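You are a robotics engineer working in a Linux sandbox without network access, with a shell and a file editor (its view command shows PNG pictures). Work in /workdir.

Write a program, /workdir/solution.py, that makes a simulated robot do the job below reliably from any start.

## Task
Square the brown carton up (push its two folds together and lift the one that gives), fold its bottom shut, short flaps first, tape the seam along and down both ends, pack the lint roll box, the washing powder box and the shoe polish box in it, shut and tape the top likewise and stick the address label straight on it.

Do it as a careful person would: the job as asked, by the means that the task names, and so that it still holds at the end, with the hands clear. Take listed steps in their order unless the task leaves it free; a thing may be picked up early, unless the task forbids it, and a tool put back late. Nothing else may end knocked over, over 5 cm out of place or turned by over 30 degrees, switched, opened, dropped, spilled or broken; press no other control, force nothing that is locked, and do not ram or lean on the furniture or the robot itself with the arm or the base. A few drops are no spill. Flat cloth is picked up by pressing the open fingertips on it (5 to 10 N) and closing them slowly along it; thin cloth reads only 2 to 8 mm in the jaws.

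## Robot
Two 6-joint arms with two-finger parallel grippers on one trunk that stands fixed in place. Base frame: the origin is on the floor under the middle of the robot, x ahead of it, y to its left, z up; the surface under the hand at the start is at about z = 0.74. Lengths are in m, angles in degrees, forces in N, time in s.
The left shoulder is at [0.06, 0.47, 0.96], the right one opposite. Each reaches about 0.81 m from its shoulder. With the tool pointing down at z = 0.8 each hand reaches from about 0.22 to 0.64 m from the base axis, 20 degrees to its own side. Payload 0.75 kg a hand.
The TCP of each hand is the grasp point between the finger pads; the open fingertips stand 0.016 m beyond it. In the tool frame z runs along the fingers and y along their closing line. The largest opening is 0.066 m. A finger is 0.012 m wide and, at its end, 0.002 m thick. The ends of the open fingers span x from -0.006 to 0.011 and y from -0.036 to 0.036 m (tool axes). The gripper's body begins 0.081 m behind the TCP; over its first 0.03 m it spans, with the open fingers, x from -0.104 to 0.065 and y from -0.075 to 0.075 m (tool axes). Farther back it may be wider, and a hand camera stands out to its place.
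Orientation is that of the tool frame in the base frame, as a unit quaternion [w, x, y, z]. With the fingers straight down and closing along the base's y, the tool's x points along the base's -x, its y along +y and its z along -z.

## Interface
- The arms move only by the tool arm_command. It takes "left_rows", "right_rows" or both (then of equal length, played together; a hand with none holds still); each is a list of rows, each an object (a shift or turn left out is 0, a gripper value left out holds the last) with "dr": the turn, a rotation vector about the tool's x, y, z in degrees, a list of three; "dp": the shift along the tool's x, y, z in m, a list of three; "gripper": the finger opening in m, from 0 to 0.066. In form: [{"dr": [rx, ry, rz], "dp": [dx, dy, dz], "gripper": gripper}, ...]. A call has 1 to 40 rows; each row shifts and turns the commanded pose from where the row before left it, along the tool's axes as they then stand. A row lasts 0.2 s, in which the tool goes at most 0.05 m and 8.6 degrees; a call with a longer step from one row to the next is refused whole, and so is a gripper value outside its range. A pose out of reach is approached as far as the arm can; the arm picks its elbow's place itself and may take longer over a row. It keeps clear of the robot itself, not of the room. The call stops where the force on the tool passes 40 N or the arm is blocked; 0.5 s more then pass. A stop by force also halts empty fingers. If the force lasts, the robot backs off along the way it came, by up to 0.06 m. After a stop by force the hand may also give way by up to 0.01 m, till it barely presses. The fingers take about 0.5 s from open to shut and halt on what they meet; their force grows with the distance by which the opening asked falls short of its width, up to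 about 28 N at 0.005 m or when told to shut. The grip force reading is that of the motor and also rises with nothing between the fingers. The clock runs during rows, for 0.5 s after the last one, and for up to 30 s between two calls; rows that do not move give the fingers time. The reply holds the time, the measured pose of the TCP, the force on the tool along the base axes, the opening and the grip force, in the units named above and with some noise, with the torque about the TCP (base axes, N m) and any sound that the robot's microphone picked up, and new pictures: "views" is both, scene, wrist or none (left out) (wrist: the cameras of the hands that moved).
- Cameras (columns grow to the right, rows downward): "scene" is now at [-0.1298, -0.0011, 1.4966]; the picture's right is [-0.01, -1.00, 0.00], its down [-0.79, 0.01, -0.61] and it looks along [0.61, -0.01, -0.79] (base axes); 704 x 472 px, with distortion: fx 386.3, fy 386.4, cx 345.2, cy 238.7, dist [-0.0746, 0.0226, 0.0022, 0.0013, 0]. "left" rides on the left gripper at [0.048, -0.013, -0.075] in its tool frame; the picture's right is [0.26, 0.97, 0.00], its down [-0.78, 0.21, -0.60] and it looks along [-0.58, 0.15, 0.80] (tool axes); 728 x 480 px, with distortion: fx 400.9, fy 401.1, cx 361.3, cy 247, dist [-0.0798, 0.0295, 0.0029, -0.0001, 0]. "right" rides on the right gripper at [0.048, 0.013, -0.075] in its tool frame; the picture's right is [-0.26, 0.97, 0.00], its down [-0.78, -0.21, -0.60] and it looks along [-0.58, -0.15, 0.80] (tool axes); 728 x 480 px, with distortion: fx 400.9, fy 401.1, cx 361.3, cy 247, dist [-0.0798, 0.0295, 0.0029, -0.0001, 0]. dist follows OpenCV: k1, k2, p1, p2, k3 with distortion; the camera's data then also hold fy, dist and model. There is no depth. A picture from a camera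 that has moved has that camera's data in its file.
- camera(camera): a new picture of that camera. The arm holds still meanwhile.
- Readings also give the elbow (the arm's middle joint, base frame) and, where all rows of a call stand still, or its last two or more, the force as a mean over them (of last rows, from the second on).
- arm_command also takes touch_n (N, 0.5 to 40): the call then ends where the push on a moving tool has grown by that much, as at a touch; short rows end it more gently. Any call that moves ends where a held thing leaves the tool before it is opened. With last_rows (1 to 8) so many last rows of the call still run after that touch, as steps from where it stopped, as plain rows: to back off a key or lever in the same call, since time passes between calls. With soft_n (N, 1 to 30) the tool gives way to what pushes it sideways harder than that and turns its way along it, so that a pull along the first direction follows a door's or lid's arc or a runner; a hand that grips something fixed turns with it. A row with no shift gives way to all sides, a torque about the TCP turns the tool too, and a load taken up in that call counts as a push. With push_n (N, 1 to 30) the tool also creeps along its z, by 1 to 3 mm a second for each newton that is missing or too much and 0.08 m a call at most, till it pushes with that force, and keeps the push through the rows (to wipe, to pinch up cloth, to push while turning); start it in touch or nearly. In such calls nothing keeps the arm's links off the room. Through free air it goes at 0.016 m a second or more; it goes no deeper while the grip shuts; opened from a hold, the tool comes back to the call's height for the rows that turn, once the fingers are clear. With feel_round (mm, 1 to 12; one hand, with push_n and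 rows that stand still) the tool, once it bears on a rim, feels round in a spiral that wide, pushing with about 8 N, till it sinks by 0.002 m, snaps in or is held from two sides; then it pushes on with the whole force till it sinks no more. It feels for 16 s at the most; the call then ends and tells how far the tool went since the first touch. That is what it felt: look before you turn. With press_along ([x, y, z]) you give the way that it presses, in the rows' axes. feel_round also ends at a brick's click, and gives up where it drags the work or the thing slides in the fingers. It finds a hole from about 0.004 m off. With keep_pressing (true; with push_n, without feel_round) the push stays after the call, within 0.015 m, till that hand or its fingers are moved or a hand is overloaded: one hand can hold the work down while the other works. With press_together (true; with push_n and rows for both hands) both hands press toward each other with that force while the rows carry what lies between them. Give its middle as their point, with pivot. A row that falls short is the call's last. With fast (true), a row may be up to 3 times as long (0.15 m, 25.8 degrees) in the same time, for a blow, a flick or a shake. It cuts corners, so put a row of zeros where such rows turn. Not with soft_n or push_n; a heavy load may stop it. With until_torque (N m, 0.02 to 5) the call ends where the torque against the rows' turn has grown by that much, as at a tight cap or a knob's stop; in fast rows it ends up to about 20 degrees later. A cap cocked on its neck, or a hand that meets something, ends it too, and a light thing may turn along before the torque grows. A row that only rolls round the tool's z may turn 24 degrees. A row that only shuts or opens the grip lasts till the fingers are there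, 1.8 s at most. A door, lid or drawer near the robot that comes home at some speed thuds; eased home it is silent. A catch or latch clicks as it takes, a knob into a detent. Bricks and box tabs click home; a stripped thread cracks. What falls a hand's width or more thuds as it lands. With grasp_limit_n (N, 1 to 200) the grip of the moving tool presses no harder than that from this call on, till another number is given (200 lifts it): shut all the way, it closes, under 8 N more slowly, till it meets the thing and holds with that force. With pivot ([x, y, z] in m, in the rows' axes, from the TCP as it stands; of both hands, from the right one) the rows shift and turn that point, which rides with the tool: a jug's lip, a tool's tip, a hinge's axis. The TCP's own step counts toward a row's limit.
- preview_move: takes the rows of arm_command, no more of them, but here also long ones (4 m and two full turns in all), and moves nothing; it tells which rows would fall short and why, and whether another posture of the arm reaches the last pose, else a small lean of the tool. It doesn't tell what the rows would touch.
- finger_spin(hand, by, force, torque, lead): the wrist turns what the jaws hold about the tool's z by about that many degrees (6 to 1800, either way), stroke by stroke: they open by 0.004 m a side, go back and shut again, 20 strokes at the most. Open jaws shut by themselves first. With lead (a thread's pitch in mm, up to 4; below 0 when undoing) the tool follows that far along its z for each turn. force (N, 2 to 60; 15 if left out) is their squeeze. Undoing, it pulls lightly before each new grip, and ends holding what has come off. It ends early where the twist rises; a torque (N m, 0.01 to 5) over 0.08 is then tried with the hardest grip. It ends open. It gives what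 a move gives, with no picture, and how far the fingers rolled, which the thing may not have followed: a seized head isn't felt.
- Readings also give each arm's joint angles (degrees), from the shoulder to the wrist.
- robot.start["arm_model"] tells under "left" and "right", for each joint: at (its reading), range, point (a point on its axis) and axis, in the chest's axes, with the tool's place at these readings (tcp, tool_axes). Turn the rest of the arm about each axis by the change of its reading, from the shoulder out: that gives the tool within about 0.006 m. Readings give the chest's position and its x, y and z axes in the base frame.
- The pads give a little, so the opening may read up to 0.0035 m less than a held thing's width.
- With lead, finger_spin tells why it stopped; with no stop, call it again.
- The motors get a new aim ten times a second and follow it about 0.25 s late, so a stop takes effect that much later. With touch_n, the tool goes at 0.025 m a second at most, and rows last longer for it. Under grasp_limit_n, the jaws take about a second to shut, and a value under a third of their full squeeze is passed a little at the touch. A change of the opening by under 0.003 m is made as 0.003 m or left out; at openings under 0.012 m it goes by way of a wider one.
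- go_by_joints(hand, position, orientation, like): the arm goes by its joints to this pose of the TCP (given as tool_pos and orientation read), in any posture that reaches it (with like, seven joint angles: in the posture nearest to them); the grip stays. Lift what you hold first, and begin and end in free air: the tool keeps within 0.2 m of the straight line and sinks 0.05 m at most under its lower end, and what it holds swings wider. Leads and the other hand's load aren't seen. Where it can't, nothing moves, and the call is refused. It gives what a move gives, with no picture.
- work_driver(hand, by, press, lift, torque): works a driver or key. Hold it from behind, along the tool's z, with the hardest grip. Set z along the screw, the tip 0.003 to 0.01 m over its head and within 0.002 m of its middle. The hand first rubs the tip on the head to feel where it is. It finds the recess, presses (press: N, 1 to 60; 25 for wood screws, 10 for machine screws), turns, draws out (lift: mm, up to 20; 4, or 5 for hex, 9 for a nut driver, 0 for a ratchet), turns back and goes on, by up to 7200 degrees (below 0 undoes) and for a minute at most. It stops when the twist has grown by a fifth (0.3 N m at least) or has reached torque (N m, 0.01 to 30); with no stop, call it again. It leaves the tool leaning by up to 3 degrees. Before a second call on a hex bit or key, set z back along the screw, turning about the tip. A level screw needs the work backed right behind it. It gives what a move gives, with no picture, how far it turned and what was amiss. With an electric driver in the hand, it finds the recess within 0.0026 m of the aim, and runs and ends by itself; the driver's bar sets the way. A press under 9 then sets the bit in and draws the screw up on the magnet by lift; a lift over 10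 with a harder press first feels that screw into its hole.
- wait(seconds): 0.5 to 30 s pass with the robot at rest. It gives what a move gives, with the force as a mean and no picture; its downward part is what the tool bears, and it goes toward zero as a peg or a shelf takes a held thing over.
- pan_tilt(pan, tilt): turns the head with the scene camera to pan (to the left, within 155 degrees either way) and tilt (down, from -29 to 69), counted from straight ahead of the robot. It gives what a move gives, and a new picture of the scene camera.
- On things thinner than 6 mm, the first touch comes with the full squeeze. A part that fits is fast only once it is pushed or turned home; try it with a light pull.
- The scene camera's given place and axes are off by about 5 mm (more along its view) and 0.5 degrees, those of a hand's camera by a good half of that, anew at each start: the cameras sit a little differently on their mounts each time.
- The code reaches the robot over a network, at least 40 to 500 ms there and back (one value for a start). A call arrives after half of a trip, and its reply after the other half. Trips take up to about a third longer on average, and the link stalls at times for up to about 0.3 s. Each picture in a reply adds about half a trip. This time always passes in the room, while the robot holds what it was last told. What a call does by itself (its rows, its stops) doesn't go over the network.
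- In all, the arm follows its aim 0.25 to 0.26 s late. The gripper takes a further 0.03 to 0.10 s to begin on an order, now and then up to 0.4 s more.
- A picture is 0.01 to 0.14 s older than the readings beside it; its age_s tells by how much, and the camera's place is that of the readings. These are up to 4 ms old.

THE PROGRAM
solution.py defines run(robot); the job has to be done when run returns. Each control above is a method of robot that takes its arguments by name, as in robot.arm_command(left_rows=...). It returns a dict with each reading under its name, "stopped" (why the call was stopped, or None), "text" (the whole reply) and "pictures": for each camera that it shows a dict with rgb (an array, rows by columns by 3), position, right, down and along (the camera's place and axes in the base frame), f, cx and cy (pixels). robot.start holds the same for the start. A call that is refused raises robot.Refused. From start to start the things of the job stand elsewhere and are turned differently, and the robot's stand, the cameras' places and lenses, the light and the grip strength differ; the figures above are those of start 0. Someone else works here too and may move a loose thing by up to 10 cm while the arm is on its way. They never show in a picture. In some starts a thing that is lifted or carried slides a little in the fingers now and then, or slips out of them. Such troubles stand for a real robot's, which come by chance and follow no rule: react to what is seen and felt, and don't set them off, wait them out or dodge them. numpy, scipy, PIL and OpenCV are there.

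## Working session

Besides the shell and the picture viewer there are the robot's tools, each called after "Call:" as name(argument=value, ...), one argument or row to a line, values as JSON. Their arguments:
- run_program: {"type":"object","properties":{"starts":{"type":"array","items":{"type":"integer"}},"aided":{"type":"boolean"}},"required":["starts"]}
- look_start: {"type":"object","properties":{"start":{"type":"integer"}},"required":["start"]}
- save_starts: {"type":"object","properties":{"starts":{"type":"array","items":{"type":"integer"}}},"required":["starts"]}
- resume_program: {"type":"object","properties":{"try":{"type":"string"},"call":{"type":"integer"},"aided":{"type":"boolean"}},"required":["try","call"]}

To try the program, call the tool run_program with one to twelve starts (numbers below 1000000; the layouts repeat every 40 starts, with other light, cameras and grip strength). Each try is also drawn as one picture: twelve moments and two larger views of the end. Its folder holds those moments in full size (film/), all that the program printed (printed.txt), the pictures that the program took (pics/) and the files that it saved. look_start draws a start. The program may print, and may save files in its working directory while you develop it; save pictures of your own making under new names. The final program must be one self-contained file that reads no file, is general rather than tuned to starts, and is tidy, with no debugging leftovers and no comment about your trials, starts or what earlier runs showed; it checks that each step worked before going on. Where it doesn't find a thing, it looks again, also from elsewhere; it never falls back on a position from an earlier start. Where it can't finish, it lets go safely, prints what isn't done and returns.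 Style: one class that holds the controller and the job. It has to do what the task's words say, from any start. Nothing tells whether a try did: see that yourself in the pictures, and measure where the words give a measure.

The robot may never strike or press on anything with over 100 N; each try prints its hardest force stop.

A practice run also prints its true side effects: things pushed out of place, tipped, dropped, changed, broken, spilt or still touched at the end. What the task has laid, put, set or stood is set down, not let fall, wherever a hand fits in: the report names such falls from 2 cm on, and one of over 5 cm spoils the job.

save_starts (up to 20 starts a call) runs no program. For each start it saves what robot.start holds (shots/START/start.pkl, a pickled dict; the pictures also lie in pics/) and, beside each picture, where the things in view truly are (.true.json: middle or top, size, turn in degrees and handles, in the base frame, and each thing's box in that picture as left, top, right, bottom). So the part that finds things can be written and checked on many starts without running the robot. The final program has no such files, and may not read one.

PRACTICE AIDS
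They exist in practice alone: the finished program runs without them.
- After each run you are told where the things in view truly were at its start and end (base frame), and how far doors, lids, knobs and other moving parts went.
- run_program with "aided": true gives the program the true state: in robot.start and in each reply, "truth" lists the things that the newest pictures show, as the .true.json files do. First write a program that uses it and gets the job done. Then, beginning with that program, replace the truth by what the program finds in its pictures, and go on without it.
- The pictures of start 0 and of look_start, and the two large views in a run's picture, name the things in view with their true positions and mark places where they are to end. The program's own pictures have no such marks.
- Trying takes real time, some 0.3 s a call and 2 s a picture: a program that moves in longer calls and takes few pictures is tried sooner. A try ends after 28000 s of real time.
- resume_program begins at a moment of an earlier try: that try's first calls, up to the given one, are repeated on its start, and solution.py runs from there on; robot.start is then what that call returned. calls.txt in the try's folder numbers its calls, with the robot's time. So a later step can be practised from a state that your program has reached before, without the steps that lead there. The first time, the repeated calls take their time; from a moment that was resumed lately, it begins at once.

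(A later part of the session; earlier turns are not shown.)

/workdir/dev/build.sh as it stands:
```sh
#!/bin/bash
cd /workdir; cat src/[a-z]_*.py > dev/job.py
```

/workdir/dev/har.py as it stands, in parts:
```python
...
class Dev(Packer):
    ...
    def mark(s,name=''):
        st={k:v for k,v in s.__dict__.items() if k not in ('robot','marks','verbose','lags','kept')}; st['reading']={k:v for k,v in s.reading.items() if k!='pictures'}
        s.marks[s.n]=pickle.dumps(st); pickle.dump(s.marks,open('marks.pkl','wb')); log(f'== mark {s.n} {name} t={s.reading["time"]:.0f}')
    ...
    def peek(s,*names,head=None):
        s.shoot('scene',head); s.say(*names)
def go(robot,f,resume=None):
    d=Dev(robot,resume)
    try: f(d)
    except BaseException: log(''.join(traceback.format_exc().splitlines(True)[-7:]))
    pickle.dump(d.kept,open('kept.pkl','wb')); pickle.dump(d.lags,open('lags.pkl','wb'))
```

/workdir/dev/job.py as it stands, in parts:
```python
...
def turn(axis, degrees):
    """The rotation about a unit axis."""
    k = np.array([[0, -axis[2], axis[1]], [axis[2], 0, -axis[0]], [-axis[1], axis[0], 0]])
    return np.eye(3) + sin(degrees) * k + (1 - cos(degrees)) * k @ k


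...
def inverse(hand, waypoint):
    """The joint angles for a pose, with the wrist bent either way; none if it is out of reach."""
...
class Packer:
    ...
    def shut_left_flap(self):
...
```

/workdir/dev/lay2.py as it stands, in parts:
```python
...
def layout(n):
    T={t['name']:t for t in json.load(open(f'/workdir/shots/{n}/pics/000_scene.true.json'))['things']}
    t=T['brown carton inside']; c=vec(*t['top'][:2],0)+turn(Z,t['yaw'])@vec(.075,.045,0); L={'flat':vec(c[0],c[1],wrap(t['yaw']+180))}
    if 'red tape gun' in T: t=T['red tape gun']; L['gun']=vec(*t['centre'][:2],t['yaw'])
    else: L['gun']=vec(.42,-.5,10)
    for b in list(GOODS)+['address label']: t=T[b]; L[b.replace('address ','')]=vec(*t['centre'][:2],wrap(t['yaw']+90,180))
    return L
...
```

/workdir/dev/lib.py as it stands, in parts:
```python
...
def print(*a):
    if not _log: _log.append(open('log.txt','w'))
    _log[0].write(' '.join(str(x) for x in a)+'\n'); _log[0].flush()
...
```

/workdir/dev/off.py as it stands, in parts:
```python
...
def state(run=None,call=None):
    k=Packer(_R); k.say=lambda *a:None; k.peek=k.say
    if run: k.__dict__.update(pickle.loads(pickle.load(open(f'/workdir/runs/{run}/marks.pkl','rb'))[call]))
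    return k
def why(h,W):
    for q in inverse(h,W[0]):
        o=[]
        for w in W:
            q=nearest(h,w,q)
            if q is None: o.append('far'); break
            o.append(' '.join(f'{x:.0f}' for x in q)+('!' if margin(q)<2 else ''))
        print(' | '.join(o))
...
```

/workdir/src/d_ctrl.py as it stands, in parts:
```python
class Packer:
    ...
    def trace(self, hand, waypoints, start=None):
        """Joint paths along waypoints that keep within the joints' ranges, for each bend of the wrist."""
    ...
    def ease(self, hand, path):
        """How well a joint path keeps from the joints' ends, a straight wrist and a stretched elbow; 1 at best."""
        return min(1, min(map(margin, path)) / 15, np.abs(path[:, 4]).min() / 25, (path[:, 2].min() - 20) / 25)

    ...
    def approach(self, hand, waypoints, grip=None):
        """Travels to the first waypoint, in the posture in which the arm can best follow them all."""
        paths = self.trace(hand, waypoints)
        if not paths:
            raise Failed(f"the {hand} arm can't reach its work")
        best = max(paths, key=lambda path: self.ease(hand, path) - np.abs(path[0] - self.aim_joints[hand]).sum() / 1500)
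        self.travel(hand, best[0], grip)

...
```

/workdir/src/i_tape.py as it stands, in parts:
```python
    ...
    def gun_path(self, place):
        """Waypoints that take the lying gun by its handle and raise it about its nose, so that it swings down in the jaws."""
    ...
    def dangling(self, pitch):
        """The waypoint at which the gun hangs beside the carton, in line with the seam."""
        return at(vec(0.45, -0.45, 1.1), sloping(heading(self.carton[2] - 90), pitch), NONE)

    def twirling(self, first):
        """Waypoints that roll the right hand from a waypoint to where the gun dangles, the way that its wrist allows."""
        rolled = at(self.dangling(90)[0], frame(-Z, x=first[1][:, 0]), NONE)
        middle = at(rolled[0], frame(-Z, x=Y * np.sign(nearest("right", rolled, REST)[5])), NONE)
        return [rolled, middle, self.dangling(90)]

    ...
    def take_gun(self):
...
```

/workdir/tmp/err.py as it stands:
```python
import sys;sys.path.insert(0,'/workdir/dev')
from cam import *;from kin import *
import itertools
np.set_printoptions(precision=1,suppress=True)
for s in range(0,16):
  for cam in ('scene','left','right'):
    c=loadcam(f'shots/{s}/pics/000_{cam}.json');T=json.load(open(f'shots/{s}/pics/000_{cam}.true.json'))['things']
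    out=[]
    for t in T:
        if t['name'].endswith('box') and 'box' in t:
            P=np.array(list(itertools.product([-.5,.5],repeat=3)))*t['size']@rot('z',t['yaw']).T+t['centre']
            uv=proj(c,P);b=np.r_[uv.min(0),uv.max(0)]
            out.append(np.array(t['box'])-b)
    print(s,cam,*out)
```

```bash
cd /workdir && cat src/h_flaps.py src/i_tape.py && cat dev/har.py dev/off.py dev/lay2.py tmp/a.py dev/logs.sh dev/t.sh && cat solution.py
```

```text
    # The standing carton. Its sides are the near and far end and the right and left long side.

    def stand(self, place, lower):
        """Notes where the carton stands with its upper flaps open; lower is the angle of the flaps beneath."""
        self.carton, self.lower = np.r_[place[:3], np.zeros(5)], lower
        self.height = TABLE + WALL + (0.001 if lower else FLAP)
        self.enclose()

    def enclose(self):
        axes = turn(Z, self.carton[2])
        points = np.concatenate(carton_model(self.height, self.lower)(self.carton)[0]) @ axes
        self.obstacles["carton"] = block(axes @ (points.min(0) + points.max(0)) / 2, self.carton[2], np.ptp(points, 0))

    def fit_carton(self, view, shift=NONE):
        model = carton_model(self.height, self.lower)
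        place, quality = fit([view], model, self.carton + np.r_[shift, np.zeros(5)], (0.02, 0.02, 10, 12, 15, 15, 15, 15), "card")
        return place, quality * coverage(view, model(place)[0], "card")

    def carton_stayed(self, within=0.012):
        """Measures the carton past the arms; false if it is no longer where it was."""
        place, quality = self.fit_carton(self.look())
        log("stayed", place, quality); self.say()
        stayed = quality > 0.14 and np.all(np.abs(place - self.carton)[:3] < vec(1, 1, 500) * within)
        if stayed:
            self.carton = place
        return stayed

    def find_carton(self):
        """Measures the carton with the arms out of the way, and searches for it if need be."""
        self.rest(*HANDS)
        for view in self.views():
            fits = [self.fit_carton(view)]
            if fits[0][1] < 0.22:
                model = carton_model(self.height, self.lower)
                shifts = itertools.product(np.linspace(-0.12, 0.12, 9), np.linspace(-0.12, 0.12, 9), range(-45, 46, 15))
                shifts = sorted(shifts, key=lambda shift: -coverage(view, model(self.carton + np.r_[shift, np.zeros(5)])[0], "card"))
                fits += [self.fit_carton(view, shift) for shift in shifts[:25]]
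            place = best_fit(fits, 0.17)
            log("carton", place, fits[0][1], max(f[1] for f in fits)); self.say()
            if place is not None:
                self.carton = place
                return self.enclose()
        raise Failed("the carton is lost from sight")

    def get_ready(self, plan, *openings):
        """Takes hands to the start of the paths that plan gives, and again if the carton has been moved meanwhile."""
        for _ in range(3):
            for (hand, path), opening in zip(plan().items(), itertools.cycle(openings)):
                self.approach(hand, path, opening)
            if self.carton_stayed():
                return plan()
            self.find_carton()
        raise Failed("the carton doesn't stay in its place")

    def rim(self):
        """The middle of the carton's upper face and the ways from there to its near end and to its right side."""
        return vec(*self.carton[:2], self.height + WALL + 0.001), heading(self.carton[2]), heading(self.carton[2] + 90 + self.carton[3])

    def at_ends(self, place, z, force=0.0, gap=0.0, pitch=40.0, roll=0.0):
        """Waypoints that hold the carton by its end walls: between the shut left fingers and the open right ones.

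        Its place is given by x, y, heading and skew."""
        centre, along, normal = vec(*place[:2], z), heading(place[2]), heading(place[2] + place[3])
        left = frame(-heading(90 + 0.15 * (place[2] - 90)) * cos(pitch) - Z * sin(pitch), x=-Z)
        right = frame(normal * cos(pitch) - Z * sin(pitch), x=-Z) @ turn(Z, roll)
        return {hand: at(centre - SIDE[hand] * (along * LONG + normal * gap), axes,
                         vec(0.0025 + 0.0085 * np.clip(pitch / 15, 0, 1) * np.sign(axes[2, 0]), 0, 0.016), SIDE[hand] * along * force)
                for hand, axes in zip(HANDS, (left, right))}

    def together(self, *stages, **options):
        return self.move({hand: [stage[hand] for stage in stages] for hand in HANDS}, **options)

    def take_carton(self, z, later, roll=0.0):
        """Squeezes the carton between both hands at height z, in postures that suit the later stages."""
        def plan():
            stages = [self.at_ends(self.carton, z + lift, gap=0.02, roll=roll) for lift in (0.03, 0)] + later
            return {hand: [stage[hand] for stage in stages] for hand in HANDS}

        self.get_ready(plan, 0, OPEN)
        self.together(self.at_ends(self.carton, z, gap=0.015, roll=roll))
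        self.settle(*HANDS)
        self.together(*(self.at_ends(self.carton, z, force, roll=roll) for force in (0, SQUEEZE)), step=0.005, hold=1)

    def release_carton(self, place, z, roll=0.0):
        self.together(self.at_ends(place, z, roll=roll), self.at_ends(place, z, gap=0.02, roll=roll),
                      self.at_ends(place, z + 0.04, gap=0.03, roll=roll), step=0.01)
        self.carton[:4] = place
        self.enclose()

    def at_short_flaps(self, place, lift=0.0):
        """Waypoints that pinch both upright short flaps; the place is the carton's x, y, heading and skew."""
        centre, along = vec(*place[:2], self.height + WALL + 0.05 + lift), heading(place[2])
        normal, right = heading(place[2] + place[3]), heading(place[2] + place[3] + 90)
        return {"left": at(centre + along * (LONG - 0.002) + normal * 0.012, frame(-normal * sin(18) - Z * cos(18), x=right), NONE),
                "right": at(centre - along * (LONG - 0.002), frame(-right * sin(12) - Z * cos(12), x=right), NONE)}

    def pinch(self, hand, path):
        self.go(hand, *path)
        self.settle(hand)
        self.set_grip(hand, 0)
        log("pinch", self.width(hand))

    def carry_carton(self, goal):
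        """Carries the open carton to a goal by its short flaps and sets it square; the right hand keeps its hold."""
        def plan():
            stages = [self.at_short_flaps(*stage) for stage in ((self.carton, 0.06), (self.carton,), ((*goal, 0),), ((*goal, 0), 0.06))]
            return {hand: [stage[hand] for stage in stages] for hand in HANDS}

        for hand, path in reversed(self.get_ready(plan, 0.05).items()):
            self.pinch(hand, path[:2])
        place = vec(*goal, 0 if self.lower else 2)
        self.together(self.at_short_flaps(self.carton, 0.006), self.at_short_flaps(place, 0.006), self.at_short_flaps(place),
                      step=0.008, angle=3, hold=1)
        self.carton[:4] = place
        self.peek()
        self.let_go("left", 0.05)
        self.enclose()

    def on_flap(self, side, angle, radius, offset=0.0, clear=0.0):
        """A point over a flap's outside, at a radius from its hinge; the offset goes to the left side or the near end."""
        middle, along, right = self.rim()
        out = (along, -along, right, -right)[side]
        hinge = middle + (out * (LONG - 0.002) - right * offset - 0.004 * Z if side < 2 else out * (SHORT - 0.002) + along * offset - 0.001 * Z)
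        return hinge + radius * (Z * cos(angle) - out * sin(angle)) + clear * (out * cos(angle) + Z * sin(angle))

    def folding(self, flap):
        """Waypoints that fold a flap in. The finger's side bears down on its edge, so the carton doesn't slide."""
        way, offset, end = ((180, 0.01, 62), (-40, 0.04, 85), (-80, -0.01, 88), (130, 0.03, 80))[flap]
        way, start = heading(self.carton[2] + way), np.clip(self.carton[4 + flap], -25, 45)
        path = [at(self.on_flap(flap, angle, FLAP, offset), sloping(way, np.interp(angle, (-25, 0, 20, 60, 88), (-22, 0, 3, 18, 36))),
                   vec(0.014, 0, -0.004), -(3, 4.5)[flap > 1] / sin(max(angle, 35)) * Z) for angle in np.linspace(start, end, 7)]
        return [shifted(path[0], 0.04 * Z), shifted(path[0], 0.012 * Z), shifted(path[0], NONE), *path]

    def fold(self, hand, flap):
        """Creases a flap, which then springs half way back."""
        self.approach(hand, self.folding(flap), 0)
        assert self.carton_stayed(0.03)
        path = self.folding(flap)
        self.go(hand, *path[:2])
        self.settle(hand)
        self.go(hand, *path[2:6], step=0.006); self.peek()
        self.go(hand, *path[6:], step=0.006, hold=1); self.peek()
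        self.go(hand, *(shifted(path[-k], lift * Z) for k, lift in ((2, -0.005), (3, 0), (4, 0.005), (4, 0.03))), step=0.01); self.peek()
        self.carton[4 + flap] = 40

    def lift_off(self, hand, height=0.07):
        back = -unit(self.aim[hand][1][:, 2] * (1, 1, 0))
        self.go(hand, shifted(self.aim[hand], 0.02 * Z + 0.003 * back), shifted(self.aim[hand], height * Z + 0.03 * back), step=0.012)

    def pressing(self, flap, axes, tip, radius, offset, end, force):
        """Waypoints on which a fingertip presses a creased flap down to an angle."""
        path = [at(self.on_flap(flap, angle, radius, offset, 0.002), axes, tip, -force * np.interp(angle, (50, 90), (0, 1)) * Z)
                for angle in np.linspace(45, end, 5)]
        return [shifted(path[0], 0.055 * Z), *path]

    def hold_down(self, hand, flap):
        """Keeps the near or the right flap shut with the fingertips."""
        assert self.carton_stayed(0.03)
        way, pitch, *press = (180, 35, 0.042, 0.03, 100, 6) if flap == NEAR else (-65, 58, 0.05, -0.035, 90, 11)
        path = self.pressing(flap, sloping(heading(self.carton[2] + way), pitch), vec(0.011, 0, 0.016), *press)
        self.go(hand, path[0])
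        self.settle(hand)
        self.go(hand, *path[1:], step=0.008, hold=1); self.peek()
        self.carton[4 + flap] = press[2]

    def crease_far_flap(self):
        """Pinches the far flap against its wall, so that it stays in."""
        def plan():
            middle, along, right = self.rim()
            axes = frame(-right * sin(12) - Z * cos(12), x=right)
            inner = vec(0.0025, np.sign(axes[:, 1] @ along) * 0.034, 0.015)
            return self.pressing(FAR, axes, inner, 0.05, 0.005, 135, 4) + [at(self.on_flap(FAR, 180, 0.042, 0.005), axes)]

        self.approach("right", plan(), OPEN)
        assert self.carton_stayed(0.03)
        path = plan()
        self.go("right", path[0])
        self.settle("right")
        self.go("right", *path[1:], step=0.006); self.peek()
        self.set_grip("right", 0, 10); self.peek()
        self.set_grip("right", OPEN)
        self.go("right", *(shifted(waypoint, NONE) for waypoint in path[-2::-1]), step=0.012); self.peek()
        self.carton[4 + FAR] = 98

    def straddling(self):
        """Waypoints that press the left flap shut too, with a fingertip of the left hand on each long flap."""
        middle, along, right = self.rim()
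        holds = [at(middle + 0.065 * along, sloping(heading(self.carton[2] + way), pitch), vec(0.011, 0, 0.016), -14 * Z)
                 for way, pitch in ((185, 58), (195, 58), (195, 35))]
        return self.easiest("left", [[shifted(hold, z * Z - t * right) for z, t in ((0.09, 0.014), (0.04, 0.014), (0.02, 0.004), (0, 0))]
                                     + [hold] for hold in holds])

    def fold_flaps(self):
        """Folds the upper flaps in, the short ones first; the left hand ends holding them shut."""
        self.fold("left", NEAR)
        self.hold_down("left", NEAR)
        self.let_go("right", away=0.055 * Z)
        self.fold("right", FAR)
        self.crease_far_flap(); self.mark("far")
        self.fold("right", RIGHT)
        self.hold_down("right", RIGHT)
        self.lift_off("left", 0.11); self.mark("right")
        self.shut_left_flap()

    def shut_left_flap(self):
        self.fold("left", LEFT)
        self.approach("left", self.straddling(), OPEN)
        assert self.carton_stayed(0.03)
        path = self.straddling()
        self.go("left", path[0])
        self.settle("left")
        self.go("left", *path[1:], step=0.008, hold=1); self.peek()
        self.lift_off("right")
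        self.carton[4:] = 90
        self.enclose()

    # Taping

    def gun_path(self, place):
        """Waypoints that take the lying gun by its handle and raise it about its nose, so that it swings down in the jaws."""
        nose = vec(*place[:2], TABLE + 0.029) + turn(Z, place[2]) @ (GRIP + 0.25 * X)

        def raised(angle, side, yaw, slew):
            axes = turn(Z, place[2] + yaw + slew * angle / 70)
            return at(nose + turn(Z, place[2] + slew * angle / 70) @ vec(-cos(angle), 0, sin(angle)) * 0.25,
                      axes @ turn(X, side * (1 - angle / 70)) @ turn(Y, 15 - 0.35 * angle) @ DOWN @ turn(Z, 180), NONE)

        arcs = [[raised(angle, *(way * vec(*choice))) for angle in (0, 15, 35, 55, 70)]
                for choice in ((0, 0, 0), (0, 0, 12), (-3, 2, 14), (-6, 4, 16)) for way in (1, -1)]
        return self.easiest("right", [[shifted(arc[0], 0.08 * Z), *arc, shifted(arc[-1], 0.09 * Z)] for arc in arcs], 0.3)

    def hold_gun(self, pose):
        self.gun = vec(*pose)
        origin, axes = gun_in_hand(self.gun)
        self.held["right"], self.payload["right"] = placed(GUN_SPHERES, (origin, axes)), (4.0, origin + axes @ vec(0.02, -0.01, 0))

    def dangling(self, pitch):
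        """The waypoint at which the gun hangs beside the carton, in line with the seam."""
        return at(vec(0.45, -0.45, 1.1), sloping(heading(self.carton[2] - 90), pitch), NONE)

    def twirling(self, first):
        """Waypoints that roll the right hand from a waypoint to where the gun dangles, the way that its wrist allows."""
        rolled = at(self.dangling(90)[0], frame(-Z, x=first[1][:, 0]), NONE)
        middle = at(rolled[0], frame(-Z, x=Y * np.sign(nearest("right", rolled, REST)[5])), NONE)
        return [rolled, middle, self.dangling(90)]

    def measure_gun(self):
        """Finds how the gun sits in the jaws; false if it isn't there."""
        place, axes, _ = self.pose("right")

        def model(p):
            origin, turned = gun_in_hand(p)
            return gun_shape(place + axes @ origin, axes @ turned)

        views = [self.look(head=(-25, 38))]
        pose, quality = max((fit(views, model, self.gun + vec(swing, 0, 0, 0, 0), (5, 5, 4, 0.006, 0.003), "gun")
                             for swing in (0, -8, 8)), key=lambda found: found[1])
        log("gun", pose, quality); self.gun_truth()
        if quality > 0.15:
            self.hold_gun(pose)
        return quality > 0.15

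    def take_gun(self):
        self.approach("right", self.gun_path(self.things["gun"]), 0.055)
        assert self.refine("gun", "right", "scene")
        path = self.gun_path(self.things["gun"])
        self.go("right", shifted(path[1], 0.04 * Z))
        self.settle("right")
        self.pinch("right", path[1:2])
        self.forget("gun")
        self.hold_gun((15, 0, 0, 0, 0))
        self.go("right", *path[2:], step=0.015)
        self.go("right", *self.twirling(path[-1]), self.dangling(60), step=0.015); self.peek(head=(-25, 38)); self.gun_truth()
        self.go("right", self.dangling(19), angle=3, hold=2); self.peek(head=(-25, 38)); self.gun_truth()
        self.hold_gun((50, 0, 0, 0, 0))
        self.go("right", self.dangling(40), angle=3, hold=2)
        self.measure_gun()

    def rolling(self, s, z, lean, play, push=0.0, press=0.0):
        """The waypoint with the roller's axis at s along the seam and z over it. The gun leans back, by play in the jaws."""
        middle, along, right = self.rim()
        origin, axes = gun_in_hand((self.gun[0], play, *self.gun[2:]))
        return at(middle + s * along + z * Z, frame(heading(self.carton[2] + 90), x=along * sin(lean) - Z * cos(lean)) @ axes.T,
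                  origin + axes @ ROLLER, push * along - press * Z)
import sys,pickle,re,glob,traceback,os,time
sys.path.insert(0,'/workdir/dev')
import job
from job import *
np.set_printoptions(precision=3,suppress=True,linewidth=220)
_f=[]
def log(*a):
    if not _f: _f.append(open('log.txt','w'))
    _f[0].write(' '.join(str(x) for x in a)+'\n'); _f[0].flush()
job.log=log; job.print=log
class Dev(Packer):
    verbose=0; n=0
    def __init__(s,robot,resume=None):
        s.truth={}; s.lags=[]; s.marks={}; s.kept=[]
        super().__init__(robot)
        if resume:
            s.marks=pickle.load(open(f'/workdir/runs/{resume[0]}/marks.pkl','rb')); st=pickle.loads(s.marks[resume[1]]); s.__dict__.update(st); s.marks={k:v for k,v in s.marks.items() if k<=resume[1]}
            if 'left_tool_pos' in robot.start: assert np.abs(np.subtract(robot.start['right_tool_pos'],s.reading['right_tool_pos'])).max()<.003,'resume mismatch'
    def mark(s,name=''):
        st={k:v for k,v in s.__dict__.items() if k not in ('robot','marks','verbose','lags','kept')}; st['reading']={k:v for k,v in s.reading.items() if k!='pictures'}
        s.marks[s.n]=pickle.dumps(st); pickle.dump(s.marks,open('marks.pkl','wb')); log(f'== mark {s.n} {name} t={s.reading["time"]:.0f}')
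    def call(s,control,**a):
        try: r=super().call(control,**a)
        except s.robot.Refused as e: log('REFUSED',control,e); raise
        s.n+=1
        if r.get('pictures'):
            for t in r.get('truth') or []:
                s.truth[t['name'].replace('brown carton ','')]=t
                if t['name'].endswith('wall') and 'now' in t and 'left wall' in s.truth: s.truth['left wall']={**s.truth['left wall'],'now':180-t['now'] if 'back' in t['name'] else t['now']}
        x=[l for l in r['text'].split('\n') if l and not re.match(r'(time|left_|right_|chest|head pan|(left|right) joints allow|stops so|picture)',l)]
        x=[l[:150] for l in x if control in ('arm_command','wait') or r['stopped']]
        if control=='arm_command':
            for h in HANDS:
                if h+'_rows' in a: s.lags.append((h,s.aim_joints[h],s.aim_joints[h]-s.joints(h),s.drag[h],s.trim[h],s.aim[h][2]))
        if x or (s.verbose and control=='arm_command'): log(f'#{s.n}',*[s.brief(h) for h in HANDS if h+'_rows' in a],*x)
        return r
    def brief(s,h):
        return f"{h[0]} {s.point(h)} e{((s.aim[h][0]-s.pose(h)[0])*1000).round().astype(int)} F{np.round(s.reading[h+'_force']).astype(int)} w{s.width(h):.3f} q{s.joints(h).round().astype(int)}"
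    def shoot(s,camera,head=None):
        v=super().shoot(camera,head); s.kept.append((s.n,{**v,'rgb':cv2.imencode('.png',v['rgb'])[1]},dict(s.truth),dict(s.error),pickle.dumps((s.carton,s.things,s.wood)))); return v
    def say(s,*names):
        o=[]
        for n,t in s.truth.items():
            if 'now' in t and (n=='left wall' or 'flap' in n and abs(t['now'])>1.5): o.append(''.join(w[0] if i!=1 or w=='wall' else w[0].upper() for i,w in enumerate(n.replace('back','Kback').split()[:2]))+f"={t['now']:.0f}")
            elif n in ('brown carton',)+names: o.append(f"{n.split()[-1]}:{t.get('centre',t.get('top'))} y{t['yaw']:.0f} t{t.get('tilt')}")
        log(f'#{s.n} T',' '.join(sorted(o)))
    def check(s):
        o=[]
        for n,p in s.things.items():
            t=s.truth.get({'gun':'red tape gun','label':'address label','flat':'inside'}.get(n,n))
            if not t or not s.blocks_of(n): continue
            c=vec(*t['top'][:2],0)+turn(Z,t['yaw'])@vec(.075,.045,0) if n=='flat' else t['centre']
            o.append(f"{n[:4]} {(p[0]-c[0])*1000:.0f},{(p[1]-c[1])*1000:.0f},{wrap(p[2]-t['yaw']-90*(n not in('flat','gun')),180):.0f}")
        log('err',*o)
    def gun_truth(s):
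        g=s.truth['red tape gun']; p,R,_=s.pose('right'); v=R.T@(np.array(g['centre'])-g['handles'][0]); o=R.T@(np.array(g['centre'])-p)
        sw=np.degrees(np.arctan2(v[0],v[2])); ln=np.degrees(np.arcsin(v[1]/np.linalg.norm(v)))+10.25
        A=gun_in_hand((sw,ln,0,0,0))[1]; rol=p+R@(o+A@ROLLER); c=s.truth['brown carton']; a=heading(c['yaw']+180); a=a*np.sign(a@heading(s.carton[2])); r=np.cross(Z,a)
        m=np.array(c['centre']); m=m-r*.076*np.sign((m-s.rim()[0])@r); m[2]=s.rim()[0][2]
        log(f'#{s.n} T gun sw {sw:.1f} play {ln:.1f} grip',(-A.T@o-GRIP).round(3),'roller s,t,z',vec((rol-m)@a,(rol-m)@r,(rol-m)[2]),f'lean {np.degrees(np.arcsin((R@A)[:,0]@a)):.0f}','C',m[:2],c['yaw'],c.get('tilt'),f"w{s.width('right')}",'e',((s.aim['right'][0]-p)*1000).round().astype(int))
    def peek(s,*names,head=None):
        s.shoot('scene',head); s.say(*names)
def go(robot,f,resume=None):
    d=Dev(robot,resume)
    try: f(d)
    except BaseException: log(''.join(traceback.format_exc().splitlines(True)[-7:]))
    pickle.dump(d.kept,open('kept.pkl','wb')); pickle.dump(d.lags,open('lags.pkl','wb'))
from kept import *
job.log=print
class _R: start=pickle.load(open('/workdir/shots/0/start.pkl','rb'))
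def state(run=None,call=None):
    k=Packer(_R); k.say=lambda *a:None; k.peek=k.say
    if run: k.__dict__.update(pickle.loads(pickle.load(open(f'/workdir/runs/{run}/marks.pkl','rb'))[call]))
    return k
def why(h,W):
    for q in inverse(h,W[0]):
        o=[]
        for w in W:
            q=nearest(h,w,q)
            if q is None: o.append('far'); break
            o.append(' '.join(f'{x:.0f}' for x in q)+('!' if margin(q)<2 else ''))
        print(' | '.join(o))
def best(k,h,W,**o):
    P=k.trace(h,W)
    if not P: return None
    p=max(P,key=lambda p:k.ease(h,p)); return round(float(k.ease(h,p)),2),round(float(k.room(h,p,**o).min()*1000))
def getview(run,i=-1):
    n,s,t,e,(c,th,w)=load(run)[i]; v=corrected(s,e[s['camera']]); v['colour']=log_colour(v['rgb'])-w[s['camera']]; return v,t,c
def facegap(k,h,w,opening,flaps=None,skip=10):
    c=k.carton.copy()
    if flaps is not None: c[4:]=flaps
    S=placed(np.r_[hand_spheres(opening),k.held[h]][skip:],w); g=[]
    for f in carton_model(k.height,k.lower)(c)[0]:
        u,v=f[1]-f[0],f[2]-f[1]; g.append(gap_to(S,(f.mean(0),np.c_[unit(u),unit(v),unit(np.cross(u,v))],vec(np.linalg.norm(u)/2,np.linalg.norm(v)/2,.001))))
    return round(min(g)*1000)
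from kept import *
def layout(n):
    T={t['name']:t for t in json.load(open(f'/workdir/shots/{n}/pics/000_scene.true.json'))['things']}
    t=T['brown carton inside']; c=vec(*t['top'][:2],0)+turn(Z,t['yaw'])@vec(.075,.045,0); L={'flat':vec(c[0],c[1],wrap(t['yaw']+180))}
    if 'red tape gun' in T: t=T['red tape gun']; L['gun']=vec(*t['centre'][:2],t['yaw'])
    else: L['gun']=vec(.42,-.5,10)
    for b in list(GOODS)+['address label']: t=T[b]; L[b.replace('address ','')]=vec(*t['centre'][:2],wrap(t['yaw']+90,180))
    return L
S=300
def px(p): return np.round(np.stack([(0.42-p[...,1])*S,(0.75-p[...,0])*S],-1)).astype(np.int32)
def rect(im,p,size,col,off=0,th=-1):
    q=quad(vec(p[0],p[1],0)+heading(p[2])*off,heading(p[2])*size[0]/2,heading(p[2]+90)*size[1]/2)
    cv2.fillPoly(im,[px(q)],col) if th<0 else cv2.polylines(im,[px(q)],True,col,th)
def plot(L,n):
    im=np.full((int(.6*S),int(1.02*S),3),235,np.uint8); im[-1]=0; im[:,-1]=0
    cv2.line(im,tuple(px(vec(.222,.5))),tuple(px(vec(.222,-.7))),(150,150,150))
    rect(im,L['flat'],FLAT,(200,160,110)); rect(im,L['label'],(.12,.118),(60,60,80),.026); rect(im,L['label'],LABEL,(255,255,255))
    for f in gun_model(L['gun'])[0]: cv2.fillPoly(im,[px(f)],(230,120,0))
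    for b,col in zip(GOODS,((0,170,0),(0,80,255),(220,0,0))): rect(im,L[b],GOODS[b][1],col)
    cv2.putText(im,str(n),(3,15),0,.5,(0,0,0)); return im
if __name__=='__main__':
    ims=[]
    for n in range(40):
        L=layout(n); im=plot(L,n); rect(im,(.36,-.08,150),(.227,.157),(0,0,0),th=1); ims.append(im)
    sheet(ims,6)
    A=np.array([[*layout(n)['gun'],*layout(n)['label']] for n in range(40)]); print(A.min(0),A.max(0),np.median(A,0))
import sys; sys.path.insert(0,'/workdir/dev')
from off import *
from lay2 import layout
d=state('095_start0',219); o=[]
for n in range(40):
    W=d.gun_path(layout(n)['gun']); P=d.trace('right',W); W2=W+d.twirling(W[-1])+[d.dangling(19)]; Q=d.trace('right',W2)
    o.append(f"{n}: {[(round(float(d.ease('right',p)),1),int(p[0][4]),int(p[0][5])) for p in P]} {len(Q)}")
print(' | '.join(o)); why('right',W2)
for pl in (SHUTTING[0],SHUTTING[-1]):
  for low in (0,90):
    d.stand(pl,low); W=d.straddling(); print(best(d,'left',W,ignore=['carton'],partner=False),W[0][1][:,2])
#!/bin/bash
# logs of the latest run: logs.sh [tail] [width]
cd /workdir; N=$(ls runs | sed 's/_.*//' | sort -n | tail -1); for r in runs/${N}_*; do echo "--- $r"; tail -${1:-40} $r/log.txt | cut -c1-${2:-220}; done
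#!/bin/bash
/workdir/dev/logs.sh ${1:-150} | grep -B1 ' T \|stopp\|Fail\|== mark\|heard' | grep -v '^--$' | sed 's/ q\[[^]]*\]//; s/  */ /g'
import sys; sys.path.insert(0,'/workdir/dev')
from har import *
def f(d):
    d.verbose=1; d.fold_flaps(); d.rest('right'); d.peek(); d.mark('long')
def run(robot): go(robot,f,('086_start0',144))
```

```bash
cd /workdir && ls runs/095_start0 runs/095_start0/film | head -40; cat dev/film.py dev/kept.py
```

```text
runs/095_start0:
calls.txt
film
film.png
kept.pkl
lags.pkl
log.txt
marks.pkl
pics
printed.txt
solution.py

runs/095_start0/film:
00_248s.png
01_263s.png
02_271s.png
03_293s.png
04_302s.png
05_326s.png
06_338s.png
07_358s.png
08_362s.png
09_379s.png
10_392s.png
11_392s.png
# film.py run idx,idx,... [x0 y0 x1 y1] [cols] : crops of film frames ('k' prefix: kept pictures)
from kept import *
import glob
run=sys.argv[1]; run=sorted(glob.glob(f'/workdir/runs/{run}*'))[0].split('/')[-1]
F=sorted(glob.glob(f'/workdir/runs/{run}/film/*.png')); box=[int(a) for a in sys.argv[3:7]] or [0,0,728,480]; ims=[]
for t in sys.argv[2].split(','):
    im=load(run)[int(t[1:])][1]['rgb'] if t[0]=='k' else cv2.imread(F[int(t)])[...,::-1]
    ims.append(np.ascontiguousarray(im[box[1]:box[3],box[0]:box[2]] if im.shape[1]!=728 else im))
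cols=int(sys.argv[7]) if len(sys.argv)>7 else min(len(ims),3); w=min(1100//cols,700)
sheet([cv2.resize(i,None,fx=w/i.shape[1],fy=w/i.shape[1],interpolation=cv2.INTER_CUBIC) for i in ims],cols)
import sys,pickle; sys.path.insert(0,'/workdir/dev')
from job import *
import job
np.set_printoptions(precision=3,suppress=True,linewidth=200)
def load(run):
    K=pickle.load(open(f'/workdir/runs/{run}/kept.pkl','rb'))
    return [(n,{**v,'rgb':cv2.imdecode(v['rgb'],1)},t,e,pickle.loads(s)) for n,v,t,e,s in K]
def topview(v,z,c=(.45,0),ext=(.3,.55),res=.001):
    P=np.stack(np.meshgrid(c[0]-np.arange(-ext[0],ext[0],res),c[1]-np.arange(-ext[1],ext[1],res),[z],indexing='ij'),-1)[:,:,0]
    u=project(v,P).astype(np.float32); return cv2.remap(v['rgb'],u[...,0],u[...,1],cv2.INTER_CUBIC)
import json
from err import pnp
def startview(n,true=True):
    s=pickle.load(open(f'/workdir/shots/{n}/start.pkl','rb')); p=s['pictures']['scene']; T=json.load(open(f'/workdir/shots/{n}/pics/000_scene.true.json'))['things']
    v={**p,'camera':'scene','place':np.array(p['position']),'axes':frame(np.array(p['along']),x=np.array(p['right']))}
    if true:
        r=pnp({k:x for k,x in p.items() if k!='rgb'},[t for t in T if t['name'].endswith(('box','label','block'))],704,472)
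        if r: v['axes']=from_vector(r[0][:3])@v['axes']; v['place']=v['place']+r[0][3:]/1000
    class R: start=s
    k=Packer(R); v['arms']=[k.spheres(h,k.joints(h)) for h in HANDS]
    return v,{t['name']:t for t in T}
def draw(v,edges,col=(0,255,255),crop=True,zoom=2,faces=(),pad=25):
    u=project(v,edges); H,W=v['rgb'].shape[:2]
    x0,y0=np.maximum(u.min((0,1))-pad,0).astype(int); x1,y1=np.minimum(u.max((0,1))+pad,(W,H)).astype(int)
    im=cv2.resize(v['rgb'][y0:y1,x0:x1],None,fx=zoom,fy=zoom,interpolation=cv2.INTER_CUBIC)
    P=np.concatenate([np.linspace(a,b,int(np.linalg.norm(a-b)/.005)+1) for a,b in edges]); P=P[in_sight(v,P,faces)]
    for p in (project(v,P)-(x0,y0)+.5)*zoom-.5: cv2.circle(im,tuple(np.round(p).astype(int).tolist()),1 if zoom>2.5 else 0,col,-1)
    return im
def sheet(ims,cols,f='/workdir/tmp/m.png',h=None):
    if h: ims=[cv2.resize(i,None,fx=min(h/i.shape[0],1.5*h/i.shape[1]),fy=min(h/i.shape[0],1.5*h/i.shape[1]),interpolation=cv2.INTER_AREA) for i in ims]
    H=max(i.shape[0] for i in ims); W=max(i.shape[1] for i in ims); o=np.zeros((H*-(-len(ims)//cols),W*cols,3),np.uint8)
    for k,i in enumerate(ims): o[k//cols*H:k//cols*H+i.shape[0],k%cols*W:k%cols*W+i.shape[1]]=i
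    cv2.imwrite(f,o[...,::-1])
```

View /workdir/start0/pics/000_scene.png

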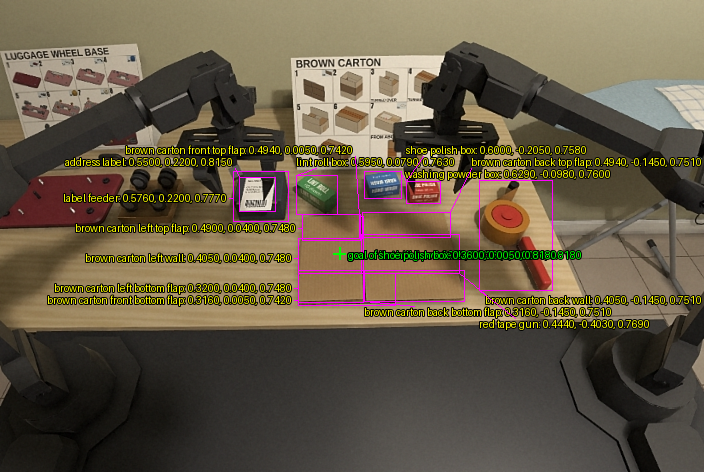

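```bash
cd /workdir && cat > tmp/a.py <<'E'
import sys; sys.path.insert(0,'/workdir/dev')
from off import *
from lay2 import layout
d=state('095_start0',219)
for n in (0,3,7):
  place=layout(n)['gun']; print(place)
  nose = vec(*place[:2], TABLE + 0.029) + turn(Z, place[2]) @ (GRIP + 0.25 * X)
  def raised(angle, side, yaw, slew):
    axes = turn(Z, place[2] + yaw + slew * angle / 70)
    return at(nose + turn(Z, place[2] + slew * angle / 70) @ vec(-cos(angle), 0, sin(angle)) * 0.25,
                      axes @ turn(X, side * (1 - angle / 70)) @ turn(Y, 15 - 0.35 * angle) @ DOWN @ turn(Z, 180), NONE)
  for c in ((0,0,0),(5,0,0),(0,5,0),(0,0,15)):
    print(c,[ (inverse('right',raised(a,*c)) or [np.zeros(6)])[0].round().astype(int).tolist() for a in (0,35,70)])
E
python tmp/a.py
```

```text
[ 0.444 -0.403  5.   ]
(0, 0, 0) [[8, 23, 124, 1, 48, -178], [8, 3, 116, 0, 64, -177], [7, 11, 86, 0, 73, -178]]
(5, 0, 0) [[5, 23, 124, 6, 48, 174], [6, 3, 116, 3, 64, 180], [7, 11, 86, 0, 73, -178]]
(0, 5, 0) [[8, 23, 124, -1, 48, 179], [8, 3, 116, 0, 64, 178], [7, 11, 86, 1, 73, 177]]
(0, 0, 15) [[8, 23, 124, 1, 48, -178], [3, 3, 115, 0, 64, 171], [3, 12, 85, 3, 74, 162]]
[ 0.4   -0.445 20.   ]
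(0, 0, 0) [[-2, 18, 133, -8, 43, 165], [-2, -4, 124, -1, 62, 159], [3, 3, 97, 3, 71, 162]]
(5, 0, 0) [[-5, 19, 131, -3, 45, 157], [-3, -3, 123, 1, 63, 156], [3, 3, 97, 3, 71, 162]]
(0, 5, 0) [[-1, 18, 133, -10, 43, 162], [-2, -4, 124, -1, 62, 154], [2, 3, 97, 4, 71, 156]]
(0, 0, 15) [[-2, 18, 133, -8, 43, 165], [-6, -2, 122, -2, 63, 147], [-2, 6, 94, 6, 73, 142]]
[ 0.394 -0.453  5.   ]
(0, 0, 0) [[-1, 17, 136, -2, 42, 176], [-1, -6, 127, 0, 62, 174], [0, 1, 99, 1, 70, 175]]
(5, 0, 0) [[-4, 17, 135, 3, 43, 167], [-3, -6, 126, 2, 63, 171], [0, 1, 99, 1, 70, 175]]
(0, 5, 0) [[0, 17, 136, -4, 42, 173], [-1, -6, 127, -1, 62, 169], [0, 1, 99, 2, 70, 169]]
(0, 0, 15) [[-1, 17, 136, -2, 42, 176], [-6, -5, 126, -1, 62, 162], [-4, 3, 98, 4, 71, 154]]
```

```bash
cd /workdir && python - <<'E'
import re
s=open('src/i_tape.py').read()
s=s.replace("(-3, 2, 14), (-6, 4, 16)","(3, 2, 14), (6, 3, 16)")
a=s.index("    def twirling"); b=s.index("    def measure_gun")
s=s[:a]+s[b:]
s=s.replace("""        self.go("right", *self.twirling(path[-1]), self.dangling(60), step=0.015); self.peek""","""        self.approach("right", [self.dangling(90), self.dangling(19)])
        self.go("right", self.dangling(60)); self.peek""")
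open('src/i_tape.py','w').write(s)
E
dev/build.sh; cat > tmp/a.py <<'E'
import sys; sys.path.insert(0,'/workdir/dev')
from off import *
from lay2 import layout
d=state('095_start0',219); o=[]
for n in range(40):
    W=d.gun_path(layout(n)['gun']); P=d.trace('right',W)
    o.append(f"{n}: {[(round(float(d.ease('right',p)),1),int(p[0][4]),int(p[0][5])) for p in P]}")
print(' | '.join(o)); why('right',[d.dangling(90),d.dangling(60),d.dangling(19)])
E
python tmp/a.py
cat > solution.py <<'E'
import sys; sys.path.insert(0,'/workdir/dev')
from har import *
def f(d):
    d.verbose=1; d.shut_left_flap(); d.peek(); d.mark('shut'); d.take_gun(); d.mark('gun')
def run(robot): go(robot,f,('095_start0',219))
E
```

```text
0: [(0.4, 63, -168)] | 1: [(0.4, 62, -168)] | 2: [(0.5, 61, -165)] | 3: [(0.7, 59, 162)] | 4: [(0.6, 59, -166)] | 5: [(0.6, 60, 163)] | 6: [(0.6, 59, 166)] | 7: [(0.4, 59, 169)] | 8: [(0.5, 61, -167)] | 9: [(0.6, 60, 163)] | 10: [(0.5, 61, -167)] | 11: [(0.6, 60, 163)] | 12: [(0.6, 60, 163)] | 13: [(0.5, 58, -167)] | 14: [(0.6, 60, 163)] | 15: [(0.4, 59, 166)] | 16: [(0.5, 64, 166)] | 17: [(0.6, 60, 166)] | 18: [(0.3, 62, 170)] | 19: [(0.6, 59, -165)] | 20: [(0.7, 59, -161)] | 21: [(0.4, 57, 169)] | 22: [(0.6, 61, -166)] | 23: [(0.6, 60, 163)] | 24: [(0.7, 60, -163)] | 25: [(0.4, 63, -168)] | 26: [(0.7, 60, -163)] | 27: [(0.6, 60, 165)] | 28: [(0.6, 60, -165)] | 29: [(0.5, 59, -166)] | 30: [(0.4, 64, 167)] | 31: [(0.6, 68, -165)] | 32: [(0.8, 61, 160)] | 33: [(0.6, 60, 163)] | 34: [(0.5, 64, -167)] | 35: [] | 36: [(0.6, 60, 163)] | 37: [(0.8, 64, -160)] | 38: [(0.6, 62, -163)] | 39: [(0.3, 65, -169)]
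3 7 74 0 99 -45 | -10 -6 95 26 76 -60 | -25 -10 120 77 68 -104
3 7 74 -180 -99 135! | -10 -6 95 -154 -76 120 | -25 -10 120 -103 -68 76
```

Call:
run_program(
  starts=[0],
)

```text
start 0: the program crashed; ended at 0 s after 0 calls; force stops 0; side effects: none; picture: runs/096_start0/film.png
truly, at the start (base frame, m): brown carton middle [0.405, 0.005, 0.742], turned -90.0 degrees; lint roll box middle [0.595, 0.079, 0.763], turned 138.0 degrees; brown carton inside top [0.36, 0.005, 0.818], turned -90.0 degrees; washing powder box middle [0.629, -0.098, 0.76], turned 10.0 degrees; shoe polish box middle [0.6, -0.205, 0.758], turned -177.0 degrees; address label middle [0.55, 0.22, 0.815], turned -90.0 degrees; brown carton back bottom flap middle [0.316, -0.145, 0.751], turned to 0.0 degrees (shut 90.0, open 0.0); brown carton back wall middle [0.405, -0.145, 0.751], turned to 178.0 degrees (shut 90.0, open 0.0); brown carton left bottom flap middle [0.32, 0.04, 0.748], turned to 0.0 degrees (shut 90.0, open 0.0); brown carton front bottom flap middle [0.316, 0.005, 0.742], turned to 0.0 degrees (shut 90.0, open 0.0); brown carton back top flap middle [0.494, -0.145, 0.751], turned to 0.0 degrees (shut 90.0, open 0.0); brown carton left wall middle [0.405, 0.04, 0.748], turned to 2.0 degrees (shut 90.0, open 0.0); brown carton left top flap middle [0.49, 0.04, 0.748], turned to 0.0 degrees (shut 90.0, open 0.0); brown carton front top flap middle [0.494, 0.005, 0.742], turned to 0.0 degrees (shut 90.0, open 0.0); label feeder middle [0.576, 0.22, 0.777], turned -90.0 degrees; red tape gun middle [0.444, -0.403, 0.769], turned 5.0 degrees
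truly, at the end (base frame, m): brown carton middle [0.405, 0.005, 0.742], turned -90.0 degrees; lint roll box middle [0.595, 0.079, 0.763], turned 138.0 degrees; brown carton inside top [0.36, 0.005, 0.818], turned -90.0 degrees; washing powder box middle [0.629, -0.098, 0.76], turned 10.0 degrees; shoe polish box middle [0.6, -0.205, 0.758], turned -177.0 degrees; address label middle [0.55, 0.22, 0.815], turned -90.0 degrees; brown carton back bottom flap middle [0.316, -0.145, 0.751], turned to 0.0 degrees (shut 90.0, open 0.0); brown carton back wall middle [0.405, -0.145, 0.751], turned to 178.0 degrees (shut 90.0, open 0.0); brown carton left bottom flap middle [0.32, 0.04, 0.748], turned to 0.0 degrees (shut 90.0, open 0.0); brown carton front bottom flap middle [0.316, 0.005, 0.742], turned to 0.0 degrees (shut 90.0, open 0.0); brown carton back top flap middle [0.494, -0.145, 0.751], turned to 0.0 degrees (shut 90.0, open 0.0); brown carton left wall middle [0.405, 0.04, 0.748], turned to 2.0 degrees (shut 90.0, open 0.0); brown carton left top flap middle [0.49, 0.04, 0.748], turned to 0.0 degrees (shut 90.0, open 0.0); brown carton front top flap middle [0.494, 0.005, 0.742], turned to 0.0 degrees (shut 90.0, open 0.0); label feeder middle [0.576, 0.22, 0.777], turned -90.0 degrees; red tape gun middle [0.444, -0.403, 0.769], turned 5.0 degrees
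truly, parts that move: brown carton back bottom flap turns from 90 (shut) to 0 (open) degrees: 0 at the start, 0 to 0 on the way, 0 at the end; brown carton back wall turns from 90 (shut) to 0 (open) degrees: 178 at the start, 178 to 178 on the way, 178 at the end; brown carton left bottom flap turns from 90 (shut) to 0 (open) degrees: 0 at the start, 0 to 0 on the way, 0 at the end; brown carton front bottom flap turns from 90 (shut) to 0 (open) degrees: 0 at the start, 0 to 0 on the way, 0 at the end; brown carton back top flap turns from 90 (shut) to 0 (open) degrees: 0 at the start, 0 to 0 on the way, 0 at the end; brown carton left wall turns from 90 (shut) to 0 (open) degrees: 2 at the start, 2 to 2 on the way, 2 at the end; brown carton left top flap turns from 90 (shut) to 0 (open) degrees: 0 at the start, 0 to 0 on the way, 0 at the end; brown carton front top flap turns from 90 (shut) to 0 (open) degrees: 0 at the start, 0 to 0 on the way, 0 at the end
Traceback (most recent call last):
  File "solution.py", line 5, in run
    def run(robot): go(robot,f,('095_start0',219))
                    ~~^^^^^^^^^^^^^^^^^^^^^^^^^^^^
  File "/workdir/dev/har.py", line 64, in go
    d=Dev(robot,resume)
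  File "/workdir/dev/har.py", line 18, in __init__
    if 'left_tool_pos' in robot.start: assert np.abs(np.subtract(robot.start['right_tool_pos'],s.reading['right_tool_pos'])).max()<.003,'resume mismatch'
                                              ^^^^^^^^^^^^^^^^^^^^^^^^^^^^^^^^^^^^^^^^^^^^^^^^^^^^^^^^^^^^^^^^^^^^^^^^^^^^^^^^^^^^^^^^^
AssertionError: resume mismatch
```

Call:
resume_program(
  try="095_start0",
  call=219,
  aided=true,
)

```text
start 0: the program ran to its end; ended at 450 s after 51 calls; force stops 0; side effects: post carton back bottom is still touched; post carton front bottom is still touched; post gun is still touched; picture: runs/097_start0/film.png
truly, at the start (base frame, m): brown carton middle [0.405, 0.005, 0.742], turned -90.0 degrees; lint roll box middle [0.595, 0.079, 0.763], turned 138.0 degrees; brown carton inside top [0.36, 0.005, 0.818], turned -90.0 degrees; washing powder box middle [0.629, -0.098, 0.76], turned 10.0 degrees; shoe polish box middle [0.6, -0.205, 0.758], turned -177.0 degrees; address label middle [0.55, 0.22, 0.815], turned -90.0 degrees; brown carton back bottom flap middle [0.316, -0.145, 0.751], turned to 0.0 degrees (shut 90.0, open 0.0); brown carton back wall middle [0.405, -0.145, 0.751], turned to 178.0 degrees (shut 90.0, open 0.0); brown carton left bottom flap middle [0.32, 0.04, 0.748], turned to 0.0 degrees (shut 90.0, open 0.0); brown carton front bottom flap middle [0.316, 0.005, 0.742], turned to 0.0 degrees (shut 90.0, open 0.0); brown carton back top flap middle [0.494, -0.145, 0.751], turned to 0.0 degrees (shut 90.0, open 0.0); brown carton left wall middle [0.405, 0.04, 0.748], turned to 2.0 degrees (shut 90.0, open 0.0); brown carton left top flap middle [0.49, 0.04,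 0.748], turned to 0.0 degrees (shut 90.0, open 0.0); brown carton front top flap middle [0.494, 0.005, 0.742], turned to 0.0 degrees (shut 90.0, open 0.0); label feeder middle [0.576, 0.22, 0.777], turned -90.0 degrees; red tape gun middle [0.444, -0.403, 0.769], turned 5.0 degrees
truly, at the end (base frame, m): brown carton middle [0.34, -0.213, 0.866], turned -43.0 degrees; lint roll box middle [0.595, 0.079, 0.763], turned 138.0 degrees; brown carton inside top [0.392, -0.156, 0.911], turned -43.0 degrees; washing powder box middle [0.629, -0.098, 0.76], turned 10.0 degrees; shoe polish box middle [0.6, -0.205, 0.758], turned -177.0 degrees; address label middle [0.55, 0.22, 0.815], turned -90.0 degrees; brown carton left bottom flap middle [0.338, -0.107, 0.913], turned to 90.0 degrees (shut 90.0, open 0.0); brown carton left wall middle [0.311, -0.081, 0.866], turned to 89.5 degrees (shut 90.0, open 0.0); brown carton back bottom flap middle [0.419, -0.129, 0.917], turned to 90.3 degrees (shut 90.0, open 0.0); brown carton front bottom flap middle [0.366, -0.185, 0.917], turned to 90.3 degrees (shut 90.0, open 0.0); brown carton back wall middle [0.445, -0.101, 0.866], turned to 90.5 degrees (shut 90.0, open 0.0); red tape gun middle [0.47, -0.461, 0.982], turned 55.0 degrees; brown carton right bottom flap middle [0.447, -0.207, 0.908], turned to 97.8 degrees (shut 90.0, open 0.0); brown carton left top flap middle [0.311, -0.081, 0.781], turned to 0.0 degrees (shut 90.0, open 0.0); brown carton front top flap middle [0.342, -0.211, 0.778], turned to 3.7 degrees (shut 90.0, open 0.0); brown carton back top flap middle [0.445, -0.101, 0.778], turned to -0.1 degrees (shut 90.0, open 0.0)
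truly, parts that move: brown carton back bottom flap turns from 90 (shut) to 0 (open) degrees: 0 at the start, -8.8 to 90.3 on the way, 90.3 at the end; brown carton back wall turns from 90 (shut) to 0 (open) degrees: 178 at the start, 90.1 to 178 on the way, 90.5 at the end; brown carton left bottom flap turns from 90 (shut) to 0 (open) degrees: 0 at the start, -1 to 108.3 on the way, 90 at the end; brown carton front bottom flap turns from 90 (shut) to 0 (open) degrees: 0 at the start, -3.4 to 90.9 on the way, 90.3 at the end; brown carton back top flap turns from 90 (shut) to 0 (open) degrees: 0 at the start, -0.3 to 7.9 on the way, -0.1 at the end; brown carton left wall turns from 90 (shut) to 0 (open) degrees: 2 at the start, 2 to 89.9 on the way, 89.5 at the end; brown carton left top flap turns from 90 (shut) to 0 (open) degrees: 0 at the start, 0 to 0 on the way, 0 at the end; brown carton front top flap turns from 90 (shut) to 0 (open) degrees: 0 at the start, -3.5 to 3.8 on the way, 3.7 at the end
```

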